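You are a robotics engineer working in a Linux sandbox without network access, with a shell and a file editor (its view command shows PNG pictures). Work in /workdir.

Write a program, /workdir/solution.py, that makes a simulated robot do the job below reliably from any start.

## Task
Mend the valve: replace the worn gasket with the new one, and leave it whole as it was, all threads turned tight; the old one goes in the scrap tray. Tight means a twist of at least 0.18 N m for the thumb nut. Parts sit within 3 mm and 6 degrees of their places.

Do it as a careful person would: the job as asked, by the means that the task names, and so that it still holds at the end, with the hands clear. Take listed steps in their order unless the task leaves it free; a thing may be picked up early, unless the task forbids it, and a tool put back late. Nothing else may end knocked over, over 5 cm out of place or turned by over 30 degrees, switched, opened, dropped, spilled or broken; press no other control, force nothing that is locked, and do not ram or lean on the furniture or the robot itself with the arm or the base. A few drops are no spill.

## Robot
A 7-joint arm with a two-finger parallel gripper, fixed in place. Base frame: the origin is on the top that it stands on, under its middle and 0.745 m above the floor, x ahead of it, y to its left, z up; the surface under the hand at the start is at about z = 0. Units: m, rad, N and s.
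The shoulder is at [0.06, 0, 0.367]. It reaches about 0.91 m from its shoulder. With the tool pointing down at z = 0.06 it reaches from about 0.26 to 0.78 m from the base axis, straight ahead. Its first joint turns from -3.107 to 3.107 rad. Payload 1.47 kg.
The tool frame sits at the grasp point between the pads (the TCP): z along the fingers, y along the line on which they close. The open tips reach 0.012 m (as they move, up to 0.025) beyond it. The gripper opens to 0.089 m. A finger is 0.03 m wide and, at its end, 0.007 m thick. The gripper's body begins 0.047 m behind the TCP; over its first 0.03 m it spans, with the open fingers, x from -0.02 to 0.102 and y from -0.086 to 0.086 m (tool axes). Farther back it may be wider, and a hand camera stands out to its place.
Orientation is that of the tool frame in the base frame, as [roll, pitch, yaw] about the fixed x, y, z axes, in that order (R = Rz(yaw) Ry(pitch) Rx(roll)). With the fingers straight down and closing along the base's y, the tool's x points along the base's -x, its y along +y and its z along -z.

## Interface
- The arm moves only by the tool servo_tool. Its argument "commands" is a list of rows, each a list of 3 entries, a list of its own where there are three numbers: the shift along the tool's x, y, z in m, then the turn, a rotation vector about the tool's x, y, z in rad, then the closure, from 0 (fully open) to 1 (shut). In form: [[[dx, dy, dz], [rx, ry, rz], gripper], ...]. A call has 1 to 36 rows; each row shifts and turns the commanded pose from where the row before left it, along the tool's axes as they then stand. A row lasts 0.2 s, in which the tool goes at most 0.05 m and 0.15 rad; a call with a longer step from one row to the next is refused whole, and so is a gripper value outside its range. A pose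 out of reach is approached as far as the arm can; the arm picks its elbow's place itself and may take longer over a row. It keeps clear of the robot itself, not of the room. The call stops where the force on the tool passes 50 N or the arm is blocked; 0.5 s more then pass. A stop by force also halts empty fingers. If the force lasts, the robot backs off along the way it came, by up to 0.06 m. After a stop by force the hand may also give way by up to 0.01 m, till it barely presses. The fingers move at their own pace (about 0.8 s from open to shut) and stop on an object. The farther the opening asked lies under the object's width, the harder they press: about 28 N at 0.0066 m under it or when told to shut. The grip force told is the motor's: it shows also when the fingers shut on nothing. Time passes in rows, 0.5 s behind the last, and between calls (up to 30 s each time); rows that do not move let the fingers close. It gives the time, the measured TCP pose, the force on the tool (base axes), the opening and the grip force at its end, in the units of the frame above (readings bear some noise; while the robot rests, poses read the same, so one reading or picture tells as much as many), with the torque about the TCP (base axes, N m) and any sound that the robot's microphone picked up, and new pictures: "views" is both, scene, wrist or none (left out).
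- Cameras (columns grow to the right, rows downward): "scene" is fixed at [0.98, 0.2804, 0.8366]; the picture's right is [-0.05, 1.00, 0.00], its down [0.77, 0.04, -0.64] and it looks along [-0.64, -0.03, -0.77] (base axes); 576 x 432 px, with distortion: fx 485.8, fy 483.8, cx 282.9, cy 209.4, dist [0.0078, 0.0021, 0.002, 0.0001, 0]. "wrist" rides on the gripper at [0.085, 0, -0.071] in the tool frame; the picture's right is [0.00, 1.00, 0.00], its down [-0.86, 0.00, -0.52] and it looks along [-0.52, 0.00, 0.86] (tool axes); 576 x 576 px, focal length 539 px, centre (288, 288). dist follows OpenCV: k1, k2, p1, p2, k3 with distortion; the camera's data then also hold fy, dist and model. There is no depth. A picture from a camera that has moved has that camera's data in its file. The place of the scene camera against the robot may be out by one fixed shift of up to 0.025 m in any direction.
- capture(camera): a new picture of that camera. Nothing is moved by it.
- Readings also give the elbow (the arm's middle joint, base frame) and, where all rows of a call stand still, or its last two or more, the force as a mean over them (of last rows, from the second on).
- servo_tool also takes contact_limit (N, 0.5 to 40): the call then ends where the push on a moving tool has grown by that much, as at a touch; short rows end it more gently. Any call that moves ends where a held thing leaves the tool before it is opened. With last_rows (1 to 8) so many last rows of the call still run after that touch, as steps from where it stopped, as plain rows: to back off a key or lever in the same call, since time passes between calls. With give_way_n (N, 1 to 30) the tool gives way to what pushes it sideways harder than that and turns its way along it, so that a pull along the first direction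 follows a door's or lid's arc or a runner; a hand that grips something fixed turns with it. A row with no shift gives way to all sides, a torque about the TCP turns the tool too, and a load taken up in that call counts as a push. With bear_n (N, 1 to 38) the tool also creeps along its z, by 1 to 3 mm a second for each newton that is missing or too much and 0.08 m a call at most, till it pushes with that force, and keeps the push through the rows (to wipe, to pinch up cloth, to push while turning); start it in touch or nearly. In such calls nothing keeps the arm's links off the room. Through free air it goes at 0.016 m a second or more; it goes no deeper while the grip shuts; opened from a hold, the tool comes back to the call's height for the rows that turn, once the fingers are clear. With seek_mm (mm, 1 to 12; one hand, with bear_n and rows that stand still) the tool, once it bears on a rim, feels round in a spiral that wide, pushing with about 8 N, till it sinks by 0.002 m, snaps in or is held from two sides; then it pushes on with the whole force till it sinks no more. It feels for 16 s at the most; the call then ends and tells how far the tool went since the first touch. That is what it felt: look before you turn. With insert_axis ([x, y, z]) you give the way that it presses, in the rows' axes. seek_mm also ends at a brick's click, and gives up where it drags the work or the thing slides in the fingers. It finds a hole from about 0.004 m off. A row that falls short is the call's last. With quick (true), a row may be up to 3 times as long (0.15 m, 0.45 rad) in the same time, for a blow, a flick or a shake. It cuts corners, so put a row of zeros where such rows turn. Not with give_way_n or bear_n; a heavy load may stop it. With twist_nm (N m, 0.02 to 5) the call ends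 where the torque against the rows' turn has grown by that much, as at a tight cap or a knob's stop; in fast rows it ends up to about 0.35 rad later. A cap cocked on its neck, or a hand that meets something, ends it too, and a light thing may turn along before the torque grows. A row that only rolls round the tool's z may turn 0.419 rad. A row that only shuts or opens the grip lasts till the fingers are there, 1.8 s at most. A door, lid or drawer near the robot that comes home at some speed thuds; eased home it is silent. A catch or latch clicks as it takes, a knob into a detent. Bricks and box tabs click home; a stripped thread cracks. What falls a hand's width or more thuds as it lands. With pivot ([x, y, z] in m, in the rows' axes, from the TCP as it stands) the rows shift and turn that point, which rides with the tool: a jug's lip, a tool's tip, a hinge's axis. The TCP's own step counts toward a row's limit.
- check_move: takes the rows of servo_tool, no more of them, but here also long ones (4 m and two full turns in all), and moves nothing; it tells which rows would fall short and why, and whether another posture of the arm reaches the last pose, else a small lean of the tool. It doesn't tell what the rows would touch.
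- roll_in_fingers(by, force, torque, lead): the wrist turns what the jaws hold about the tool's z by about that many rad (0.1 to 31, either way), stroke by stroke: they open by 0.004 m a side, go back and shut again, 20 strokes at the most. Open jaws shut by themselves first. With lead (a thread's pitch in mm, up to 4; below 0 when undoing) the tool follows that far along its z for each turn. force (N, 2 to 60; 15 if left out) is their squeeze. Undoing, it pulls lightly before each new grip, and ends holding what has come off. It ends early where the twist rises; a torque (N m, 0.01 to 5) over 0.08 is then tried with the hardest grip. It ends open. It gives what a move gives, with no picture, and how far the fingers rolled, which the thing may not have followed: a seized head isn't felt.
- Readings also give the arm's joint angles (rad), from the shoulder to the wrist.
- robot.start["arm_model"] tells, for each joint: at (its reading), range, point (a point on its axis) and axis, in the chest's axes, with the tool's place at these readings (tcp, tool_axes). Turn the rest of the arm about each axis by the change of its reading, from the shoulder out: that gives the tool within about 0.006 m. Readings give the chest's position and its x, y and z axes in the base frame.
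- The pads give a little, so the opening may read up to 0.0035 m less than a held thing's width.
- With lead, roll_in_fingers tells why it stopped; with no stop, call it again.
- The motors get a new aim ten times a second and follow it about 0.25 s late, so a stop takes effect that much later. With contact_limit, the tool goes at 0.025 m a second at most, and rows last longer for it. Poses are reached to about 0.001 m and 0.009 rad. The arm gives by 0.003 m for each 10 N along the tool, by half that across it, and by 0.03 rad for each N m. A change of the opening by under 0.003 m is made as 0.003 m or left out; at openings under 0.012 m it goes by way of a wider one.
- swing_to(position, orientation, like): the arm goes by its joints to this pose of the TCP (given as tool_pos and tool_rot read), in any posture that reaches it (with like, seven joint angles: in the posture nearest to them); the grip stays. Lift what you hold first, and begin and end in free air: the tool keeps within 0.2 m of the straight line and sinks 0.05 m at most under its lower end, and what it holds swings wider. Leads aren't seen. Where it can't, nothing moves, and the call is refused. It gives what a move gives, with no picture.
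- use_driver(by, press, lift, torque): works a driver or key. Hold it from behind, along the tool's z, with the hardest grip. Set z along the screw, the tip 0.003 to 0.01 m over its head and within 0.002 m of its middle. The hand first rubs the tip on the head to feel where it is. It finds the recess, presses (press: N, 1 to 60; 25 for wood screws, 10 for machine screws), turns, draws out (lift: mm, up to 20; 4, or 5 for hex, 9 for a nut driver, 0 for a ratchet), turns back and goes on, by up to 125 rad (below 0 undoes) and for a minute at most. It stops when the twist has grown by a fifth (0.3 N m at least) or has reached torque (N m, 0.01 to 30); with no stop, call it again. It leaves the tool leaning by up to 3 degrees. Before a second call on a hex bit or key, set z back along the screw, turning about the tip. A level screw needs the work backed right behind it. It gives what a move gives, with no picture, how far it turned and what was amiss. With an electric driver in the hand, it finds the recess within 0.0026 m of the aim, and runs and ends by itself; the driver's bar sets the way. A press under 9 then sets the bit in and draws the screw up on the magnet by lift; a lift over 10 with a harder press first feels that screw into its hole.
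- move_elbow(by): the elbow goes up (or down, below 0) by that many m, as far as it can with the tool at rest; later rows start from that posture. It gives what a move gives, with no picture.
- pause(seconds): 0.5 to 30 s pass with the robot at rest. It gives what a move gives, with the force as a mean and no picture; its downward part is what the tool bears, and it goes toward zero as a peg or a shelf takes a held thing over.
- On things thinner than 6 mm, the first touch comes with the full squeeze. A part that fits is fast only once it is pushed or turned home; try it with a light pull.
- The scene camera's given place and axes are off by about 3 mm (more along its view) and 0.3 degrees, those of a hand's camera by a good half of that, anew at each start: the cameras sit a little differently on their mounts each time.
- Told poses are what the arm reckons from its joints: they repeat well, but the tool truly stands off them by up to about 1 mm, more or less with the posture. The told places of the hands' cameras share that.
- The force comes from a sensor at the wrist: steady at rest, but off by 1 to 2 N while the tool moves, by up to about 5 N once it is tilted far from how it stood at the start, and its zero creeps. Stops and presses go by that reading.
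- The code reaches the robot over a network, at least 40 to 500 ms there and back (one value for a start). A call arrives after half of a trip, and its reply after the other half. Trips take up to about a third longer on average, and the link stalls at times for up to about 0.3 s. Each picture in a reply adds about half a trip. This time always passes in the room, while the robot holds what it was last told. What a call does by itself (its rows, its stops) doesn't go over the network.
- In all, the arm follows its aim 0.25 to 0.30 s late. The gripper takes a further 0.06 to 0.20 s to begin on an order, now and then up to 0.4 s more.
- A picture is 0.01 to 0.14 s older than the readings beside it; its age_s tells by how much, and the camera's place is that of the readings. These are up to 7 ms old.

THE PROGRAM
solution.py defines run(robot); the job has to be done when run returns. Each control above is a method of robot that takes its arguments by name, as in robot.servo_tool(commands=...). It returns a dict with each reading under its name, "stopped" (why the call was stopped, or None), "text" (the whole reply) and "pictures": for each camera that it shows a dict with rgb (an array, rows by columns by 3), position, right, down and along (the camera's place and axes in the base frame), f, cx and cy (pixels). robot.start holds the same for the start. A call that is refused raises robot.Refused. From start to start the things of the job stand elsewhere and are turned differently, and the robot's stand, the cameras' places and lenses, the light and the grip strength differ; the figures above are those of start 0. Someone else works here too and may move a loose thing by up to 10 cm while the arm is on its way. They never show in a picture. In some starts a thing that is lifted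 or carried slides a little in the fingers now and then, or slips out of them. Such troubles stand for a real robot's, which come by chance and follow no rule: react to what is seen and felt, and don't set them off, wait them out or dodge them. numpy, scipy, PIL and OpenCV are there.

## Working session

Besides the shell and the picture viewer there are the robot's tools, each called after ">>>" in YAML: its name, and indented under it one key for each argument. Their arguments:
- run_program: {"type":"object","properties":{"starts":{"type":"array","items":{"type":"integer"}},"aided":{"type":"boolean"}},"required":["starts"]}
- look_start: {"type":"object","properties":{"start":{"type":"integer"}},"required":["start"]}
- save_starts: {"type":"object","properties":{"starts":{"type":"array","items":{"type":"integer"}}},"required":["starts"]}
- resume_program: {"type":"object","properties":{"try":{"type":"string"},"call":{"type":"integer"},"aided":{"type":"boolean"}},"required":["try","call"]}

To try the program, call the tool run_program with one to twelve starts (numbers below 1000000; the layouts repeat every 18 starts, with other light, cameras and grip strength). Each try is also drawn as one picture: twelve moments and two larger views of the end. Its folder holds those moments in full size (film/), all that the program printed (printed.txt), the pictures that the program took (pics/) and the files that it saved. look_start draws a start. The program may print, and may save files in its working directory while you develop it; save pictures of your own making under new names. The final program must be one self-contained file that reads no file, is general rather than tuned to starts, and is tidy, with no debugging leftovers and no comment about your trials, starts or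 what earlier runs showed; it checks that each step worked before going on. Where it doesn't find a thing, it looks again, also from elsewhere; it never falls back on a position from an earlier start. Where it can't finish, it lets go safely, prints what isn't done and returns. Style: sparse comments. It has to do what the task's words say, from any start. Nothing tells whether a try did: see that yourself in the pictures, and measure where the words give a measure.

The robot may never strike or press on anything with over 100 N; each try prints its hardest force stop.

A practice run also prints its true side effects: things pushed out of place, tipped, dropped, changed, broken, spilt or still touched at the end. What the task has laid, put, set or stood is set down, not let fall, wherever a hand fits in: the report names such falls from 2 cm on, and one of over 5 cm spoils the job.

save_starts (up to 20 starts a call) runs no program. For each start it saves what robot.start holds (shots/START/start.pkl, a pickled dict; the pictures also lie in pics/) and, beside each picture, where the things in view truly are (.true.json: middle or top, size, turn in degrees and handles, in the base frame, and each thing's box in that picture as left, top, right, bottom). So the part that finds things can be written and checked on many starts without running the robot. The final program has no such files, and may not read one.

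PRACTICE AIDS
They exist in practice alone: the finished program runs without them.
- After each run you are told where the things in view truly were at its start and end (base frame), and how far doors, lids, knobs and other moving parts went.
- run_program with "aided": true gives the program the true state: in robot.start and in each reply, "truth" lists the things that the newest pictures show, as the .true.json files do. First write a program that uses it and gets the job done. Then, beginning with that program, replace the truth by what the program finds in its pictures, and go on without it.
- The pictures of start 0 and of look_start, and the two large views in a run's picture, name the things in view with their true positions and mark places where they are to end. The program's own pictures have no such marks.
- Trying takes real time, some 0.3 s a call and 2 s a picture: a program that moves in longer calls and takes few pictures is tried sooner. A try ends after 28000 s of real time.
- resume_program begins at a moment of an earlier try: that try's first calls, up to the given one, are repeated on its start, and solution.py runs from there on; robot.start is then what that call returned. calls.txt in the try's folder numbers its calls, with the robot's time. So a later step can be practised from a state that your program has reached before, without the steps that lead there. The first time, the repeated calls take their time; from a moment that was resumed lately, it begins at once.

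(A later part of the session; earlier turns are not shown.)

```bash
cd /workdir && grep -v "^ *[0-9]* *[0-9.]* *  see\|  hand " runs/039_start48/log.txt | cut -c1-230 | head -230
```

```text
  4    7.8     at [1.23 0.36 0.34 2.28 0.  ] over 0.34 [ 1.99 -0.5  -0.66  2.37 -0.32  1.2  -2.  ]
  6   12.6     at [ 1.22  0.41  0.34  0.72 -0.  ] over 0.34 [ 1.74 -0.22 -0.49  2.21 -0.11  1.13 -0.63]
  8   17.4     at [ 1.08  0.41  0.34 -0.72 -0.  ] over 0.34 [ 1.51 -0.21 -0.4   2.21 -0.09  1.12  0.79]
 10   22.2     at [ 1.07  0.36  0.34 -2.28  0.  ] over 0.34 [ 1.3  -0.4  -0.2   2.39 -0.09  1.14  2.35]
 13   32.9     at [ 1.13  0.38  0.22 -2.1   0.  ] over 0.34 [ 1.32 -0.12 -0.19  2.52 -0.04  0.74  2.12]
 15   39.2     at [ 1.13  0.38  0.22  0.   -0.  ] over 0.22 [ 1.48 -0.13 -0.36  2.52 -0.07  0.74  0.05]
 17   45.6     at [1.13 0.38 0.22 2.1  0.  ] over 0.22 [ 1.68 -0.14 -0.55  2.53 -0.12  0.74 -2.01]
 20   55.2     at [1.08 0.62 0.34 0.   0.3 ] over 0.34 [ 1.66  0.33 -0.65  1.74  0.28  0.85 -0.18]
 22   57.6     at [1.06 0.7  0.34 0.   0.6 ] over 0.34 [ 1.56  0.48 -0.57  1.68  0.5   0.48 -0.33]
 23   57.6 valve [223.4, 343.3, -0.0] [0.0, -0.0, 45.0] lens [ 83.8  -0.7 -71.6] tray [435.7, 647.2, 0.0] [0.0, -0.0, 48.0] new [362.8, 404.7, -0.2] [0.0, -0.0, 15.1] park [[0.08, -0.15], [0.23, 0.16], [-0.08, -0.13], [-0.01, -0.1
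 23   57.6 CARRY handle
 23   57.6   reach handle [ 1.13  0.38  0.16 -0.34 -0.    0.   -0.  ] awk 0.03
 25   73.7     at [ 1.13  0.38  0.24 -0.34  0.  ] over 0.34 [ 1.92 -0.23 -0.78  2.5  -0.22  0.82  0.51]
 25   73.7     at [ 1.13  0.38  0.24 -0.34  0.  ] over 0.00 [ 1.92 -0.23 -0.78  2.5  -0.22  0.82  0.51]
 32   87.0     servo_tool {} z 0.1897 F [0.0, 0.1, -0.3] T 0.0 w 0.03 ['heard: pop'] 
 35   98.5     at [ 0.74  0.44  0.04  0.66 -0.  ] over 0.20 [ 1.37  0.61 -0.54  2.29  0.79  0.43 -1.23]
 38  102.8     servo_tool {'contact_limit': 4} z 0.0334 F [0.0, 0.1, 0.3] T 0.01 w 0.03 [] stopped in row 8: touch; cp now lies on the row's line, as far along as the tool got
 38  102.8   put [383.4, 294.1, 0.3] [0.2, -0.2, 80.2] home [223.1, 343.2, 128.3] [-0.4, -0.0, 45.2] q [1.323, 0.639, -0.494, 2.274, 0.826, 0.407, -1.271]
 41  106.1 CARRY thumb nut
 41  106.1   reach thumb nut [ 1.3   0.41  0.12  1.06  0.   -0.    0.  ] awk 0.11
 44  113.9     at [ 1.3   0.41  0.18  1.06 -0.  ] over 0.19 [ 1.91  0.08 -0.61  2.44  0.08  0.64 -1.11]
 44  113.9     at [ 1.3   0.41  0.18  1.06 -0.  ] over 0.00 [ 1.91  0.08 -0.61  2.44  0.08  0.64 -1.11]
 69  194.7   unscrewed 6.4
 73  212.8     at [1.24 0.66 0.05 0.08 0.  ] over 0.24 [ 1.47  1.08 -0.33  1.26  0.38  0.86 -0.28]
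 76  217.6     servo_tool {'contact_limit': 4} z 0.0355 F [0.1, 0.1, 0.7] T -0.01 w 0.0248 [] stopped in row 10: touch; cp now lies on the row's line, as far along as the tool got
 76  217.6   put [273.3, 623.9, 0.1] [0.1, -0.0, -80.0] home [169.3, 397.3, 86.3] [-0.0, -0.0, 45.0] q [1.459, 1.103, -0.321, 1.25, 0.382, 0.85, -0.274]
 79  220.9 CARRY thumb nut
 79  220.9   reach thumb nut [ 1.08  0.31  0.12  0.23  0.   -0.    0.  ] awk 0.37
 82  229.8     at [ 1.08  0.31  0.18  0.23 -0.  ] over 0.19 [ 1.57 -0.31 -0.53  2.81 -0.27  0.62 -0.02]
 82  229.8     at [ 1.08  0.31  0.18  0.23 -0.  ] over 0.00 [ 1.57 -0.31 -0.53  2.81 -0.27  0.62 -0.02]
107  319.8   unscrewed 6.6
112  337.6     at [ 0.76  0.28  0.05 -1.3  -0.  ] over 0.15 [ 0.41  0.29  0.14  2.82 -0.83  0.06  1.92]
115  341.9     servo_tool {'contact_limit': 4} z 0.0361 F [-0.1, 0.1, -0.4] T -0.01 w 0.0244 [] stopped in row 8: touch; cp now lies on the row's line, as far along as the tool got
115  341.9   put [263.0, 193.0, -0.3] [-0.1, -0.3, -179.8] home [203.5, 269.9, 85.9] [-0.0, 0.0, 45.0] q [0.485, 0.344, 0.056, 2.796, -0.876, 0.014, 1.955]
118  345.2 CARRY thumb nut
118  345.2   reach thumb nut [ 0.99  0.43  0.12 -0.73  0.    0.   -0.  ] awk 0.07
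120  350.8     at [ 0.99  0.43  0.18 -0.73  0.  ] over 0.18 [ 0.09  0.21  0.9   2.36 -0.27  0.67  0.93]
120  350.8     at [ 0.99  0.43  0.18 -0.73  0.  ] over 0.00 [ 0.09  0.21  0.9   2.36 -0.27  0.67  0.93]
147  438.0   unscrewed 6.7
151  454.2     at [ 0.7   0.35  0.05 -0.99 -0.  ] over 0.15 [-1.67 -0.46  2.56  2.58  1.    0.3   0.25]
154  458.6     servo_tool {'contact_limit': 4} z 0.0355 F [0.0, 0.2, 0.2] T -0.01 w 0.0244 [] stopped in row 9: touch; cp now lies on the row's line, as far along as the tool got
154  458.6   put [323.9, 223.4, -0.3] [0.1, 0.0, -160.0] home [296.8, 362.9, 86.3] [0.2, 0.3, 45.1] q [-1.714, -0.508, 2.611, 2.557, 1.077, 0.288, 0.183]
157  461.9 CARRY lid
157  461.9   reach lid [ 1.13  0.38  0.13 -0.08  0.    0.   -0.  ] awk 0.01
159  468.4     at [ 1.13  0.38  0.19 -0.08  0.  ] over 0.19 [-0.12 -0.19  1.26  2.54  0.29  0.68 -0.13]
159  468.4 UNTWIST [-0.119, -0.192, 1.265, 2.543, 0.291, 0.675, -0.133] [ 1.13  0.38  0.19 -0.08 -0.    0.   -0.  ]
162  475.5 SWING [1.058, -0.091, 0.066, 2.018, 0.005, 1.215, -0.003]
164  485.7     at [ 1.13  0.38  0.19 -0.08  0.  ] over 0.37 [ 1.05 -0.06  0.07  2.55  0.01  0.65  0.08]
174  511.0     at [ 0.8   0.63  0.06  0.16 -0.  ] over 0.22 [ 0.84  0.92 -0.06  1.46  0.06  0.77 -0.2 ]
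177  516.0     servo_tool {'contact_limit': 4} z 0.0497 F [-0.1, 0.2, -1.6] T 0.0 w 0.048 [] stopped in row 9: touch; cp now lies on the row's line, as far along as the tool got
177  516.0   put [503.1, 453.1, -0.1] [-0.2, 0.2, 39.9] home [223.3, 343.3, 79.9] [0.0, -0.2, 45.0] q [0.84, 0.951, -0.056, 1.442, 0.063, 0.756, -0.197]
180  519.4 CARRY rotor
180  519.4   reach rotor [ 1.13  0.38  0.15 -0.08  0.    0.   -0.  ] awk 0.01
182  526.5     at [ 1.13  0.38  0.22 -0.08  0.  ] over 0.22 [ 1.02 -0.14  0.1   2.52  0.02  0.76  0.06]
182  526.5     at [ 1.13  0.38  0.22 -0.08  0.  ] over 0.00 [ 1.02 -0.14  0.1   2.52  0.02  0.76  0.06]
192  547.6     at [ 1.12  0.58  0.1  -0.15 -0.  ] over 0.20 [ 1.08  0.69  0.05  1.76 -0.04  0.7   0.18]
195  551.2     servo_tool {'contact_limit': 4} z 0.0969 F [0.0, 0.8, 0.7] T 0.01 w 0.0176 [] stopped in row 4: touch; cp now lies on the row's line, as far along as the tool got
196  553.3     servo_tool {'contact_limit': 8} z 0.0966 F [-0.4, 0.4, -0.3] T -0.01 w 0.0176 [] stopped in row 6: touch; cp now lies on the row's line, as far along as the tool got
200  558.4     servo_tool {'contact_limit': 4} z 0.0967 F [-0.2, 0.5, 0.8] T 0.0 w 0.0176 [] stopped in row 5: touch; cp now lies on the row's line, as far along as the tool got
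201  560.5     servo_tool {'contact_limit': 8} z 0.0964 F [-0.4, 0.2, 0.1] T -0.01 w 0.0176 [] stopped in row 7: touch; cp now lies on the row's line, as far along as the tool got
205  565.4     servo_tool {'contact_limit': 4} z 0.0967 F [0.0, 0.8, 0.8] T 0.01 w 0.0176 [] stopped in row 4: touch; cp now lies on the row's line, as far along as the tool got
206  567.5     servo_tool {'contact_limit': 8} z 0.0967 F [0.0, 0.5, 0.5] T -0.01 w 0.0176 [] stopped in row 6: touch; cp now lies on the row's line, as far along as the tool got
210  572.4     servo_tool {'contact_limit': 4} z 0.0967 F [0.5, -0.4, -0.1] T 0.01 w 0.0176 [] stopped in row 4: touch; cp now lies on the row's line, as far along as the tool got
211  574.5     servo_tool {'contact_limit': 8} z 0.0965 F [0.0, 0.5, 0.6] T 0.0 w 0.0176 [] stopped in row 6: touch; cp now lies on the row's line, as far along as the tool got
215  579.5     servo_tool {'contact_limit': 4} z 0.0967 F [0.2, 0.1, -1.5] T 0.0 w 0.0176 [] stopped in row 5: touch; cp now lies on the row's line, as far along as the tool got
216  581.5     servo_tool {'contact_limit': 8} z 0.0967 F [-0.3, 0.3, 0.1] T -0.01 w 0.0176 [] stopped in row 6: touch; cp now lies on the row's line, as far along as the tool got
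220  586.4     servo_tool {'contact_limit': 4} z 0.0966 F [-0.1, 0.4, -0.1] T -0.01 w 0.0176 [] stopped in row 4: touch; cp now lies on the row's line, as far along as the tool got
221  588.4     servo_tool {'contact_limit': 8} z 0.0963 F [0.1, 0.5, 0.0] T 0.0 w 0.0176 [] stopped in row 6: touch; cp now lies on the row's line, as far along as the tool got
225  593.4     servo_tool {'contact_limit': 4} z 0.0965 F [1.3, 0.7, 0.6] T 0.05 w 0.0176 [] stopped in row 4: touch; cp now lies on the row's line, as far along as the tool got
226  595.5     servo_tool {'contact_limit': 8} z 0.0964 F [0.0, 0.3, 0.2] T 0.0 w 0.0176 [] stopped in row 6: touch; cp now lies on the row's line, as far along as the tool got
230  600.4     servo_tool {'contact_limit': 4} z 0.0967 F [-0.2, 0.7, 0.4] T 0.0 w 0.0176 [] stopped in row 4: touch; cp now lies on the row's line, as far along as the tool got
231  602.4     servo_tool {'contact_limit': 8} z 0.0966 F [-0.2, -0.3, 0.9] T -0.02 w 0.0176 [] stopped in row 6: touch; cp now lies on the row's line, as far along as the tool got
235  607.5     servo_tool {'contact_limit': 4} z 0.0966 F [0.1, 0.2, 0.7] T 0.01 w 0.0176 [] stopped in row 4: touch; cp now lies on the row's line, as far along as the tool got
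236  609.7     servo_tool {'contact_limit': 8} z 0.0965 F [0.1, 0.1, -0.9] T 0.0 w 0.0176 [] stopped in row 7: touch; cp now lies on the row's line, as far along as the tool got
240  614.7     servo_tool {'contact_limit': 4} z 0.0969 F [0.5, 0.1, -1.2] T 0.02 w 0.0176 [] stopped in row 5: touch; cp now lies on the row's line, as far along as the tool got
241  616.7     servo_tool {'contact_limit': 8} z 0.0967 F [-0.3, 0.2, 0.0] T -0.01 w 0.0176 [] stopped in row 6: touch; cp now lies on the row's line, as far along as the tool got
242  618.0 RAISE BLOCKED the rotor would not go into its place
245  625.0     at [ 1.13  0.38  0.18 -0.08  0.08] over 0.20 [ 1.   -0.07  0.13  2.64  0.05  0.49  0.04]
248  631.6     servo_tool {'contact_limit': 4} z 0.1508 F [-0.2, -0.6, 0.1] T -0.01 w 0.0176 [] stopped in row 19: touch; cp now lies on the row's line, as far along as the tool got
248  631.6   put [223.6, 344.0, 62.9] [-0.1, 0.1, 46.4] home [223.6, 344.1, 63.5] [0.0, -0.0, 46.4] q [0.99, 0.016, 0.134, 2.648, 0.021, 0.398, 0.049]
250  635.0 FIND rotor
252  639.7     at [1.13 0.44 0.39 0.   0.3 ] over 0.39 [ 0.97 -0.35  0.14  2.29  0.07  0.9  -0.05]
253  639.7   EXAMINE rotor [223.7, 344.5, 65.0] [-0.1, 0.4, 44.9] lean 0 | true [0.223, 0.344, 0.106] yaw 45.0 tilt 0 err [0.9, 0.7, 1.5] dyaw -0.1
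255  648.5     at [ 1.19  0.44  0.25 -0.06  0.3 ] over 0.39 [ 0.96 -0.15  0.23  2.54  0.04  0.46  0.04]
257  651.0     at [ 1.23  0.34  0.25 -0.1   0.3 ] over 0.25 [ 1.08 -0.55  0.18  2.87  0.12  0.52  0.04]
259  653.6     at [0.97 0.39 0.25 0.15 0.3 ] over 0.25 [ 0.98 -0.34 -0.03  2.72  0.09  0.48 -0.24]
260  653.6     make_out 3 q 0.73 ('[224.8, 345.2, 67.4] [3.0, 10.2, -112.0]', 'lean 169', 'bottom -17.8') # [50, 51, 52]
260  653.6   examined False
260  653.6     make_out 1 q 0.52 ('[-35.9, 219.3, 74.7] [-30.3, -39.7, -52.6]', 'lean 119', 'bottom 24.6') # [49]
260  653.6   EXAMINE rotor [-35.9, 219.3, 74.7] [-30.3, -39.7, -52.6] lean 119 | true [0.223, 0.344, 0.106] yaw 45.0 tilt 0 err [-258.9, -87.7, -52.2] dyaw -97.6
262  665.1     at [1.9  0.35 0.41 0.07 0.3 ] over 0.41 [ 1.63 -0.7   0.2   2.48  0.2   1.07 -0.23]
264  667.8     servo_tool {} z 0.4128 F [0.0, 0.2, -0.1] T 0.0 w 0.0884 ["out of reach, approached as far as the arm can: row 3 (row 3: the arm would meet the robot's body; short by 0.019 m and 0.0 rad)"] 
264  667.8 RAISE CRAMPED a pose is out of reach
264  667.8 UNTWIST [2.405, -0.824, -0.258, 2.531, -0.29, 1.136, 0.319] [ 2.03  0.32  0.41 -0.06 -0.01  0.3  -0.  ]
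266  672.0     servo_tool {} z 0.3743 F [0.0, -0.1, -0.3] T -0.01 w 0.0884 ["out of reach, approached as far as the arm can: row 9 (row 9: the arm would meet the robot's body; short by 0.007 m and 0.0 rad)"] 
266  672.0 RAISE CRAMPED a pose is out of reach
267  672.0 REFUSED swing_to it found no way there; nothing moved
268  675.4     servo_tool {} z 0.4132 F [0.2, 0.2, -0.5] T 0.01 w 0.0884 ["out of reach, approached as far as the arm can: row 3 (row 3: the arm would meet the robot's body; short by 0.009 m and 0.0 rad)"] 
268  675.4 RAISE CRAMPED a pose is out of reach
270  680.6     at [1.82 0.25 0.41 0.15 0.3 ] over 0.41 [ 2.47 -1.22 -0.37  2.64 -0.45  1.41  0.33]
271  680.6     make_out 2 q 0.28 ('[-41.2, 225.8, 88.8] [-49.1, 23.6, 26.0]', 'lean 108', 'bottom 38.6') # [53, 54]
271  680.6   examined False
271  680.6     make_out 1 q 0.30 ('[392.2, 392.5, 60.9] [-37.2, 39.4, -137.7]', 'lean 109', 'bottom 10.9') # [49]
271  680.6     make_out 1 q 0.53 ('[398.2, 516.9, 41.8] [45.6, 12.8, 105.8]', 'lean 56', 'bottom 0.8') # [49]
271  680.6   EXAMINE rotor [398.2, 516.9, 41.8] [45.6, 12.8, 105.8] lean 56 | true [0.223, 0.344, 0.106] yaw 45.0 tilt 0 err [205.1, 191.3, -40.4] dyaw 60.8
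273  700.9     at [ 1.03  0.68  0.23 -0.05  0.3 ] over 0.41 [ 1.44  0.69 -0.52  1.55  0.46  0.71 -0.21]
275  703.5     at [ 1.03  0.58  0.23 -0.05  0.3 ] over 0.23 [ 1.6   0.37 -0.58  2.05  0.36  0.5  -0.2 ]
277  706.0     at [0.89 0.64 0.23 0.09 0.3 ] over 0.23 [ 1.35  0.55 -0.53  1.77  0.49  0.63 -0.42]
278  706.0     make_out 3 q 0.31 ('[412.0, 532.4, 25.2] [-6.5, 56.9, 22.8]', 'lean 87', 'bottom -24.7') # [55, 56, 57]
278  706.0   examined False
278  706.0     make_out 1 q 0.33 ('[324.7, 513.3, 55.3] [-49.1, -22.1, -101.5]', 'lean 70', 'bottom 8.5') # [49]
278  706.0     make_out 1 q 0.82 ('[234.2, 366.3, 146.1] [-35.1, -4.3, 146.3]', 'lean 142', 'bottom 73.6') # [49]
278  706.0   EXAMINE rotor [234.2, 366.3, 146.1] [-35.1, -4.3, 146.3] lean 142 
280  716.7     at [ 1.18  0.46  0.32 -0.06  0.3 ] over 0.32 [ 1.73 -0.24 -0.52  2.39 -0.23  0.67  0.23]
282  719.2     at [ 1.22  0.36  0.32 -0.1   0.3 ] over 0.32 [ 1.63 -0.63 -0.38  2.69 -0.39  0.79  0.4 ]
284  721.8     at [0.98 0.41 0.32 0.15 0.3 ] over 0.32 [ 1.62 -0.49 -0.64  2.55 -0.38  0.72  0.12]
285  721.8     make_out 3 q 0.40 ('[229.7, 350.5, 105.7] [-15.8, -22.2, 16.3]', 'lean 152', 'bottom 26.5') # [58, 59, 60]
285  721.8   examined False
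287  729.1     at [0.76 0.56 0.39 0.   0.3 ] over 0.39 [ 1.56  0.08 -0.82  1.88  0.08  0.91 -0.06]
288  729.1     make_out 1 q 0.46 ('[511.8, 557.1, 20.5] [11.1, 11.7, 150.7]', 'lean 16', 'bottom 6.9') # [61]
288  729.1   EXAMINE rotor [511.8, 557.1, 20.5] [11.1, 11.7, 150.7] lean 16 | true [0.223, 0.344, 0.106] yaw 45.0 tilt 0 err [285.3, 224.6, -44.7] dyaw 105.7
290  742.9     at [ 0.94  0.74  0.21 -0.05  0.5 ] over 0.39 [ 1.34  0.83 -0.49  1.47  0.63  0.46 -0.32]
292  745.5     at [ 0.93  0.63  0.21 -0.03  0.5 ] over 0.21 [ 1.44  0.53 -0.5   1.97  0.7   0.25 -0.47]
294  748.1     at [0.81 0.7  0.21 0.08 0.5 ] over 0.21 [ 1.19  0.7  -0.44  1.65  0.73  0.41 -0.59]
295  748.1     make_out 3 q 0.28 ('[502.2, 550.9, 4.5] [-0.2, -30.1, -63.8]', 'lean 148', 'bottom -72.8') # [62, 63, 64]
295  748.1   examined False
295  748.1     make_out 1 q 0.57 ('[312.1, 369.8, 174.7] [-34.9, -29.7, 70.0]', 'lean 127', 'bottom 116.3') # [61]
295  748.1   EXAMINE rotor [312.1, 369.8, 174.7] [-34.9, -29.7, 70.0] lean 127 
297  758.3     at [ 1.05  0.5   0.35 -0.07  0.3 ] over 0.35 [ 1.74 -0.15 -0.66  2.2  -0.17  0.76  0.19]
299  760.9     at [ 1.05  0.4   0.35 -0.07  0.3 ] over 0.35 [ 1.63 -0.56 -0.52  2.52 -0.42  0.85  0.39]
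301  763.5     at [0.85 0.46 0.35 0.13 0.3 ] over 0.35 [ 1.68 -0.37 -0.79  2.34 -0.33  0.79  0.11]
302  763.5     make_out 3 q 0.24 ('[288.5, 350.7, 150.0] [-28.7, 46.6, 100.4]', 'lean 107', 'bottom 99.8') # [65, 66, 67]
302  763.5   examined False
302  763.5     make_out 1 q 0.57 ('[311.8, 369.9, 174.4] [-45.1, 6.7, 119.9]', 'lean 127', 'bottom 115.3') # [61]
302  763.5     make_out 1 q 0.32 ('[381.6, 544.2, 77.1] [-7.5, 36.1, -152.4]', 'lean 140', 'bottom 6.1') # [61]
302  763.5     make_out 1 q 0.41 ('[557.2, 519.7, 64.6] [4.8, -50.1, -159.8]', 'lean 118', 'bottom 15.7') # [61]
304  774.2     at [1.1 0.6 0.4 0.  0.4] over 0.40 [ 1.86  0.18 -0.82  1.83  0.2   0.8  -0.13]
305  774.2     make_out 1 q 0.38 ('[461.8, 574.9, 54.0] [11.4, -56.2, 126.8]', 'lean 90', 'bottom 4.0') # [68]
305  774.2     make_out 1 q 0.43 ('[527.8, 399.1, 42.5] [-34.2, 45.6, 47.1]', 'lean 84', 'bottom -7.1') # [68]
305  774.2     make_out 1 q 0.31 ('[411.6, 389.2, 43.3] [3.3, 30.1, -132.4]', 'lean 32', 'bottom 17.3') # [68]
305  774.2     make_out 1 q 0.40 ('[404.3, 525.8, 37.9] [-40.0, 36.7, -13.0]', 'lean 71', 'bottom -9.3') # [68]
305  774.2     make_out 1 q 0.74 ('[224.7, 358.7, 90.0] [-6.9, -3.6, -133.6]', 'lean 8', 'bottom 83.7') # [68]
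305  774.2   EXAMINE rotor [224.7, 358.7, 90.0] [-6.9, -3.6, -133.6] lean 8 | true [0.223, 0.344, 0.106] yaw 45.0 tilt 0 err [7.2, 13.1, 26.1] dyaw -178.6
307  788.3     at [ 1.19  0.46  0.28 -0.06  0.3 ] over 0.40 [ 1.93 -0.21 -0.74  2.46 -0.3   0.56  0.28]
309  790.9     at [ 1.23  0.35  0.28 -0.1   0.3 ] over 0.28 [ 1.76 -0.62 -0.54  2.76 -0.55  0.69  0.51]
311  793.5     at [0.99 0.4  0.28 0.15 0.3 ] over 0.28 [ 1.77 -0.5  -0.81  2.62 -0.53  0.64  0.22]
312  793.5     make_out 3 q 0.61 ('[220.2, 343.6, 73.2] [9.7, -2.9, 128.4]', 'lean 170', 'bottom -12.2') # [69, 70, 71]
312  793.5   examined False
314  802.4     at [1.45 0.58 0.39 0.   0.3 ] over 0.39 [ 2.1   0.16 -0.7   1.8   0.13  0.92 -0.09]
315  802.4     make_out 1 q 0.83 ('[225.2, 337.1, 50.6] [-30.3, 47.7, -106.5]', 'lean 100', 'bottom -0.1') # [72]
315  802.4   EXAMINE rotor [225.2, 337.1, 50.6] [-30.3, 47.7, -106.5] lean 100 | true [0.223, 0.344, 0.106] yaw 45.0 tilt 0 err [13.7, -47.2, -62.6] dyaw -151.5
317  816.2     at [ 1.16  0.45  0.23 -0.06  0.2 ] over 0.39 [ 2.01 -0.05 -0.86  2.47 -0.11  0.51  0.15]
319  818.8     at [ 1.19  0.34  0.23 -0.09  0.2 ] over 0.23 [ 1.82 -0.48 -0.68  2.78 -0.55  0.61  0.5 ]
321  821.4     at [0.94 0.39 0.23 0.15 0.2 ] over 0.23 [ 1.88 -0.35 -0.99  2.62 -0.49  0.57  0.19]
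322  821.4     make_out 3 q 0.73 ('[223.8, 342.2, 67.4] [-4.0, 3.3, 114.5]', 'lean 175', 'bottom -18.1') # [73, 74, 75]
322  821.4   examined False
322  821.4     make_out 1 q 0.57 ('[204.3, 399.3, 123.4] [18.4, -24.2, 98.2]', 'lean 148', 'bottom 46.3') # [72]
322  821.4   EXAMINE rotor [204.3, 399.3, 123.4] [18.4, -24.2, 98.2] lean 148 | true [0.223, 0.344, 0.106] yaw 45.0 tilt 0 err [-2.7, 39.5, -18.6] dyaw 53.2
324  830.1     at [ 1.26  0.49  0.29 -0.04  0.3 ] over 0.29 [ 2.14 -0.14 -0.87  2.34 -0.22  0.6   0.21]
326  832.6     at [ 1.31  0.39  0.29 -0.1   0.3 ] over 0.29 [ 1.95 -0.54 -0.62  2.64 -0.55  0.71  0.52]
328  835.2     at [1.07 0.42 0.29 0.14 0.3 ] over 0.29 [ 1.96 -0.46 -0.89  2.53 -0.52  0.67  0.23]
329  835.2     make_out 3 q 0.46 ('[215.9, 357.4, 89.5] [34.1, -20.3, 31.6]', 'lean 136', 'bottom 21.8') # [76, 77, 78]
329  835.2   examined True
329  835.2   found #72 [0.85, 0.84, 0.88, 0.88, 0.84, 0.83, 0.83, 0.83] [215.9, 357.4, 89.5] [34.1, -20.3, 31.6] lean 136 | true [0.223, 0.344, 0.106] yaw 45.0 tilt 0 err [-6.6, -16.0, -47.2] dyaw -13.4
329  835.2 TURNOVER rotor
329  835.2   reach rotor [ 1.09  0.34  0.05  0.5  -0.    0.81  0.  ] awk 1.38
331  845.8     at [1.04 0.31 0.2  0.55 0.81] over 0.29 [ 1.76 -0.62 -1.7   3.11 -1.23 -0.2  -0.34]
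331  845.8 UNTWIST [1.758, -0.618, -1.696, 3.108, -1.225, -0.204, -0.335] [1.04 0.31 0.2  0.55 0.   0.81 0.  ]
334  855.0 SWING [2.145, 0.159, -1.011, 2.185, 0.651, 0.082, -0.513]
336  867.5     at [1.04 0.31 0.2  0.55 0.81] over 0.37 [ 1.66 -1.1  -1.8   3.05 -1.68  0.27 -0.09]
337  867.5 RAISE LOST the rotor is not where it was
339  870.9 FIND rotor
341  876.4     at [1.15 0.44 0.39 0.   0.3 ] over 0.39 [ 2.05 -0.49 -0.76  2.27 -0.46  0.97  0.35]
342  876.4   EXAMINE rotor [219.6, 357.0, 103.1] [36.6, -20.7, 27.8] lean 133 | true [0.223, 0.344, 0.106] yaw 45.0 tilt 0 err [-4.3, -18.1, -31.8] dyaw -17.2
344  884.1     at [ 1.2   0.45  0.28 -0.06  0.3 ] over 0.39 [ 2.1  -0.29 -0.9   2.48 -0.44  0.58  0.38]
346  886.7     at [ 1.24  0.34  0.28 -0.1   0.3 ] over 0.28 [ 1.87 -0.7  -0.64  2.78 -0.67  0.75  0.6 ]
348  889.2     at [0.99 0.39 0.28 0.15 0.3 ] over 0.28 [ 1.87 -0.6  -0.91  2.64 -0.69  0.69  0.33]
349  889.2     make_out 3 q 0.54 ('[221.2, 340.4, 71.7] [-3.1, 11.9, 57.9]', 'lean 168', 'bottom -13.3') # [81, 82, 83]
349  889.2   examined False
349  889.2   EXAMINE rotor [223.3, 344.5, 65.5] [-0.1, -0.1, 44.9] lean 0 | true [0.223, 0.344, 0.106] yaw 45.0 tilt 0 err [0.2, 0.6, 2.0] dyaw -0.1
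351  895.6     at [ 1.19  0.44  0.25 -0.06  0.3 ] over 0.28 [ 2.14 -0.26 -0.97  2.52 -0.47  0.51  0.41]
353  898.2     at [ 1.23  0.34  0.25 -0.1   0.3 ] over 0.25 [ 1.86 -0.67 -0.69  2.83 -0.74  0.68  0.64]
355  900.8     at [0.97 0.39 0.25 0.15 0.3 ] over 0.25 [ 1.88 -0.57 -0.98  2.68 -0.74  0.62  0.35]
356  900.8     make_out 3 q 0.74 ('[224.9, 345.1, 66.9] [2.2, 11.2, -114.8]', 'lean 169', 'bottom -18.2') # [84, 85, 86]
356  900.8   examined False
356  900.8     make_out 1 q 0.49 ('[-32.1, 225.2, 84.1] [-42.3, -25.9, -32.1]', 'lean 120', 'bottom 33.4') # [80]
356  900.8   EXAMINE rotor [-32.1, 225.2, 84.1] [-42.3, -25.9, -32.1] lean 120 | true [0.223, 0.344, 0.106] yaw 45.0 tilt 0 err [-254.7, -82.0, -43.2] dyaw -77.1
358  911.2     at [1.88 0.36 0.42 0.06 0.3 ] over 0.42 [ 2.37 -0.72 -0.37  2.43 -0.3   1.11  0.2 ]
360  913.1     servo_tool {} z 0.4238 F [0.2, 0.3, 0.3] T 0.01 w 0.0888 ["out of reach, approached as far as the arm can: row 3 (row 3: the arm would meet the robot's body; short by 0.009 m and 0.0 rad)"] 
360  913.1 RAISE CRAMPED a pose is out of reach
360  913.1 UNTWIST [2.414, -0.822, -0.257, 2.498, -0.29, 1.168, 0.346] [ 2.03  0.32  0.42 -0.09 -0.    0.3  -0.  ]
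362  917.6     servo_tool {} z 0.3735 F [0.1, 0.1, 0.2] T 0.01 w 0.0888 ["out of reach, approached as far as the arm can: row 10 (row 10: the arm would meet the robot's body; short by 0.011 m and 0.017 rad)"] 
362  917.6 RAISE CRAMPED a pose is out of reach
363  917.6 REFUSED swing_to it found no way there; nothing moved
364  921.3     servo_tool {} z 0.4223 F [0.1, 0.3, 0.2] T 0.0 w 0.0888 ["out of reach, approached as far as the arm can: row 4 (row 4: the arm would meet the robot's body; short by 0.017 m and 0.017 rad)"] 
364  921.3 RAISE CRAMPED a pose is out of reach
366  926.1     at [1.8  0.26 0.42 0.15 0.3 ] over 0.42 [ 2.45 -1.18 -0.37  2.59 -0.43  1.41  0.32]
367  926.1     make_out 2 q 0.32 ('[-31.2, 224.8, 86.1] [-46.3, -28.0, -30.9]', 'lean 109', 'bottom 36.1') # [87, 88]
367  926.1   examined False
367  926.1     make_out 1 q 0.52 ('[398.3, 515.3, 30.1] [-18.3, -44.7, -120.1]', 'lean 57', 'bottom -11.8') # [80]
367  926.1   EXAMINE rotor [398.3, 515.3, 30.1] [-18.3, -44.7, -120.1] lean 57 | true [0.223, 0.344, 0.106] yaw 45.0 tilt 0 err [203.6, 193.3, -53.1] dyaw -165.1
369  946.0     at [ 1.03  0.68  0.21 -0.05  0.3 ] over 0.42 [ 1.44  0.71 -0.5   1.56  0.46  0.68 -0.22]
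371  948.6     at [ 1.03  0.58  0.21 -0.05  0.3 ] over 0.21 [ 1.58  0.39 -0.56  2.06  0.38  0.48 -0.22]
373  951.2     at [0.89 0.64 0.21 0.09 0.3 ] over 0.21 [ 1.33  0.56 -0.5   1.78  0.5   0.6  -0.43]
374  951.2     make_out 3 q 0.28 ('[408.8, 527.9, 23.7] [-55.8, 3.8, -53.9]', 'lean 77', 'bottom -24.9') # [89, 90, 91]
374  951.2   examined False
374  951.2     make_out 1 q 0.31 ('[392.8, 386.1, 64.1] [19.6, -25.1, -110.8]', 'lean 146', 'bottom -11.8') # [80]
374  951.2     make_out 1 q 0.77 ('[229.2, 360.8, 137.4] [-35.0, -4.7, -22.6]', 'lean 38', 'bottom 107.0') # [80]
374  951.2   EXAMINE rotor [229.2, 360.8, 137.4] [-35.0, -4.7, -22.6] lean 38 
376  961.4     at [ 1.19  0.47  0.32 -0.05  0.3 ] over 0.32 [ 1.72 -0.23 -0.51  2.36 -0.21  0.69  0.22]
378  964.0     at [ 1.23  0.36  0.32 -0.09  0.3 ] over 0.32 [ 1.63 -0.62 -0.37  2.66 -0.37  0.79  0.38]
380  966.7     at [0.99 0.41 0.32 0.15 0.3 ] over 0.32 [ 1.62 -0.48 -0.62  2.52 -0.35  0.74  0.1 ]
381  966.7     make_out 3 q 0.40 ('[227.9, 354.2, 127.7] [14.8, 0.7, 179.2]', 'lean 165', 'bottom 43.1') # [92, 93, 94]
381  966.7   examined False
381  966.7     make_out 1 q 0.32 ('[336.6, 515.0, 41.6] [18.4, 51.2, 19.3]', 'lean 72', 'bottom -5.7') # [80]
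383  974.3     at [0.78 0.56 0.39 0.   0.3 ] over 0.39 [ 1.55  0.07 -0.8   1.89  0.07  0.9  -0.05]
384  974.3     make_out 1 q 0.49 ('[497.2, 543.4, 18.7] [-49.1, 6.0, 11.2]', 'lean 120', 'bottom -32.4') # [95]
384  974.3   EXAMINE rotor [497.2, 543.4, 18.7] [-49.1, 6.0, 11.2] lean 120 | true [0.223, 0.344, 0.106] yaw 45.0 tilt 0 err [271.6, 235.9, -108.8] dyaw -33.8
386  988.5     at [ 0.95  0.74  0.19 -0.05  0.4 ] over 0.39 [ 1.32  0.92 -0.52  1.33  0.6   0.64 -0.26]
388  991.1     at [ 0.94  0.64  0.19 -0.03  0.4 ] over 0.19 [ 1.47  0.6  -0.55  1.88  0.64  0.41 -0.4 ]
390  993.7     at [0.82 0.7  0.19 0.08 0.4 ] over 0.19 [ 1.21  0.78 -0.5   1.54  0.68  0.56 -0.51]
391  993.7     make_out 3 q 0.27 ('[503.0, 550.6, 6.8] [7.9, -28.6, -80.4]', 'lean 149', 'bottom -70.8') # [96, 97, 98]
391  993.7   examined False
391  993.7     make_out 1 q 0.54 ('[285.2, 367.3, 133.2] [20.3, 39.4, -81.0]', 'lean 129', 'bottom 71.9') # [95]
391  993.7   EXAMINE rotor [285.2, 367.3, 133.2] [20.3, 39.4, -81.0] lean 129 
393 1003.7     at [ 1.08  0.48  0.31 -0.07  0.3 ] over 0.31 [ 1.79 -0.16 -0.69  2.34 -0.21  0.63  0.23]
395 1006.3     at [ 1.09  0.38  0.31 -0.08  0.3 ] over 0.31 [ 1.65 -0.57 -0.53  2.65 -0.48  0.74  0.45]
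397 1008.9     at [0.88 0.44 0.31 0.14 0.3 ] over 0.31 [ 1.7  -0.39 -0.81  2.47 -0.39  0.68  0.14]
398 1008.9     make_out 3 q 0.36 ('[236.6, 352.1, 95.1] [41.0, 12.7, 104.7]', 'lean 48', 'bottom 58.0') # [99, 100, 101]
398 1008.9   examined False
```

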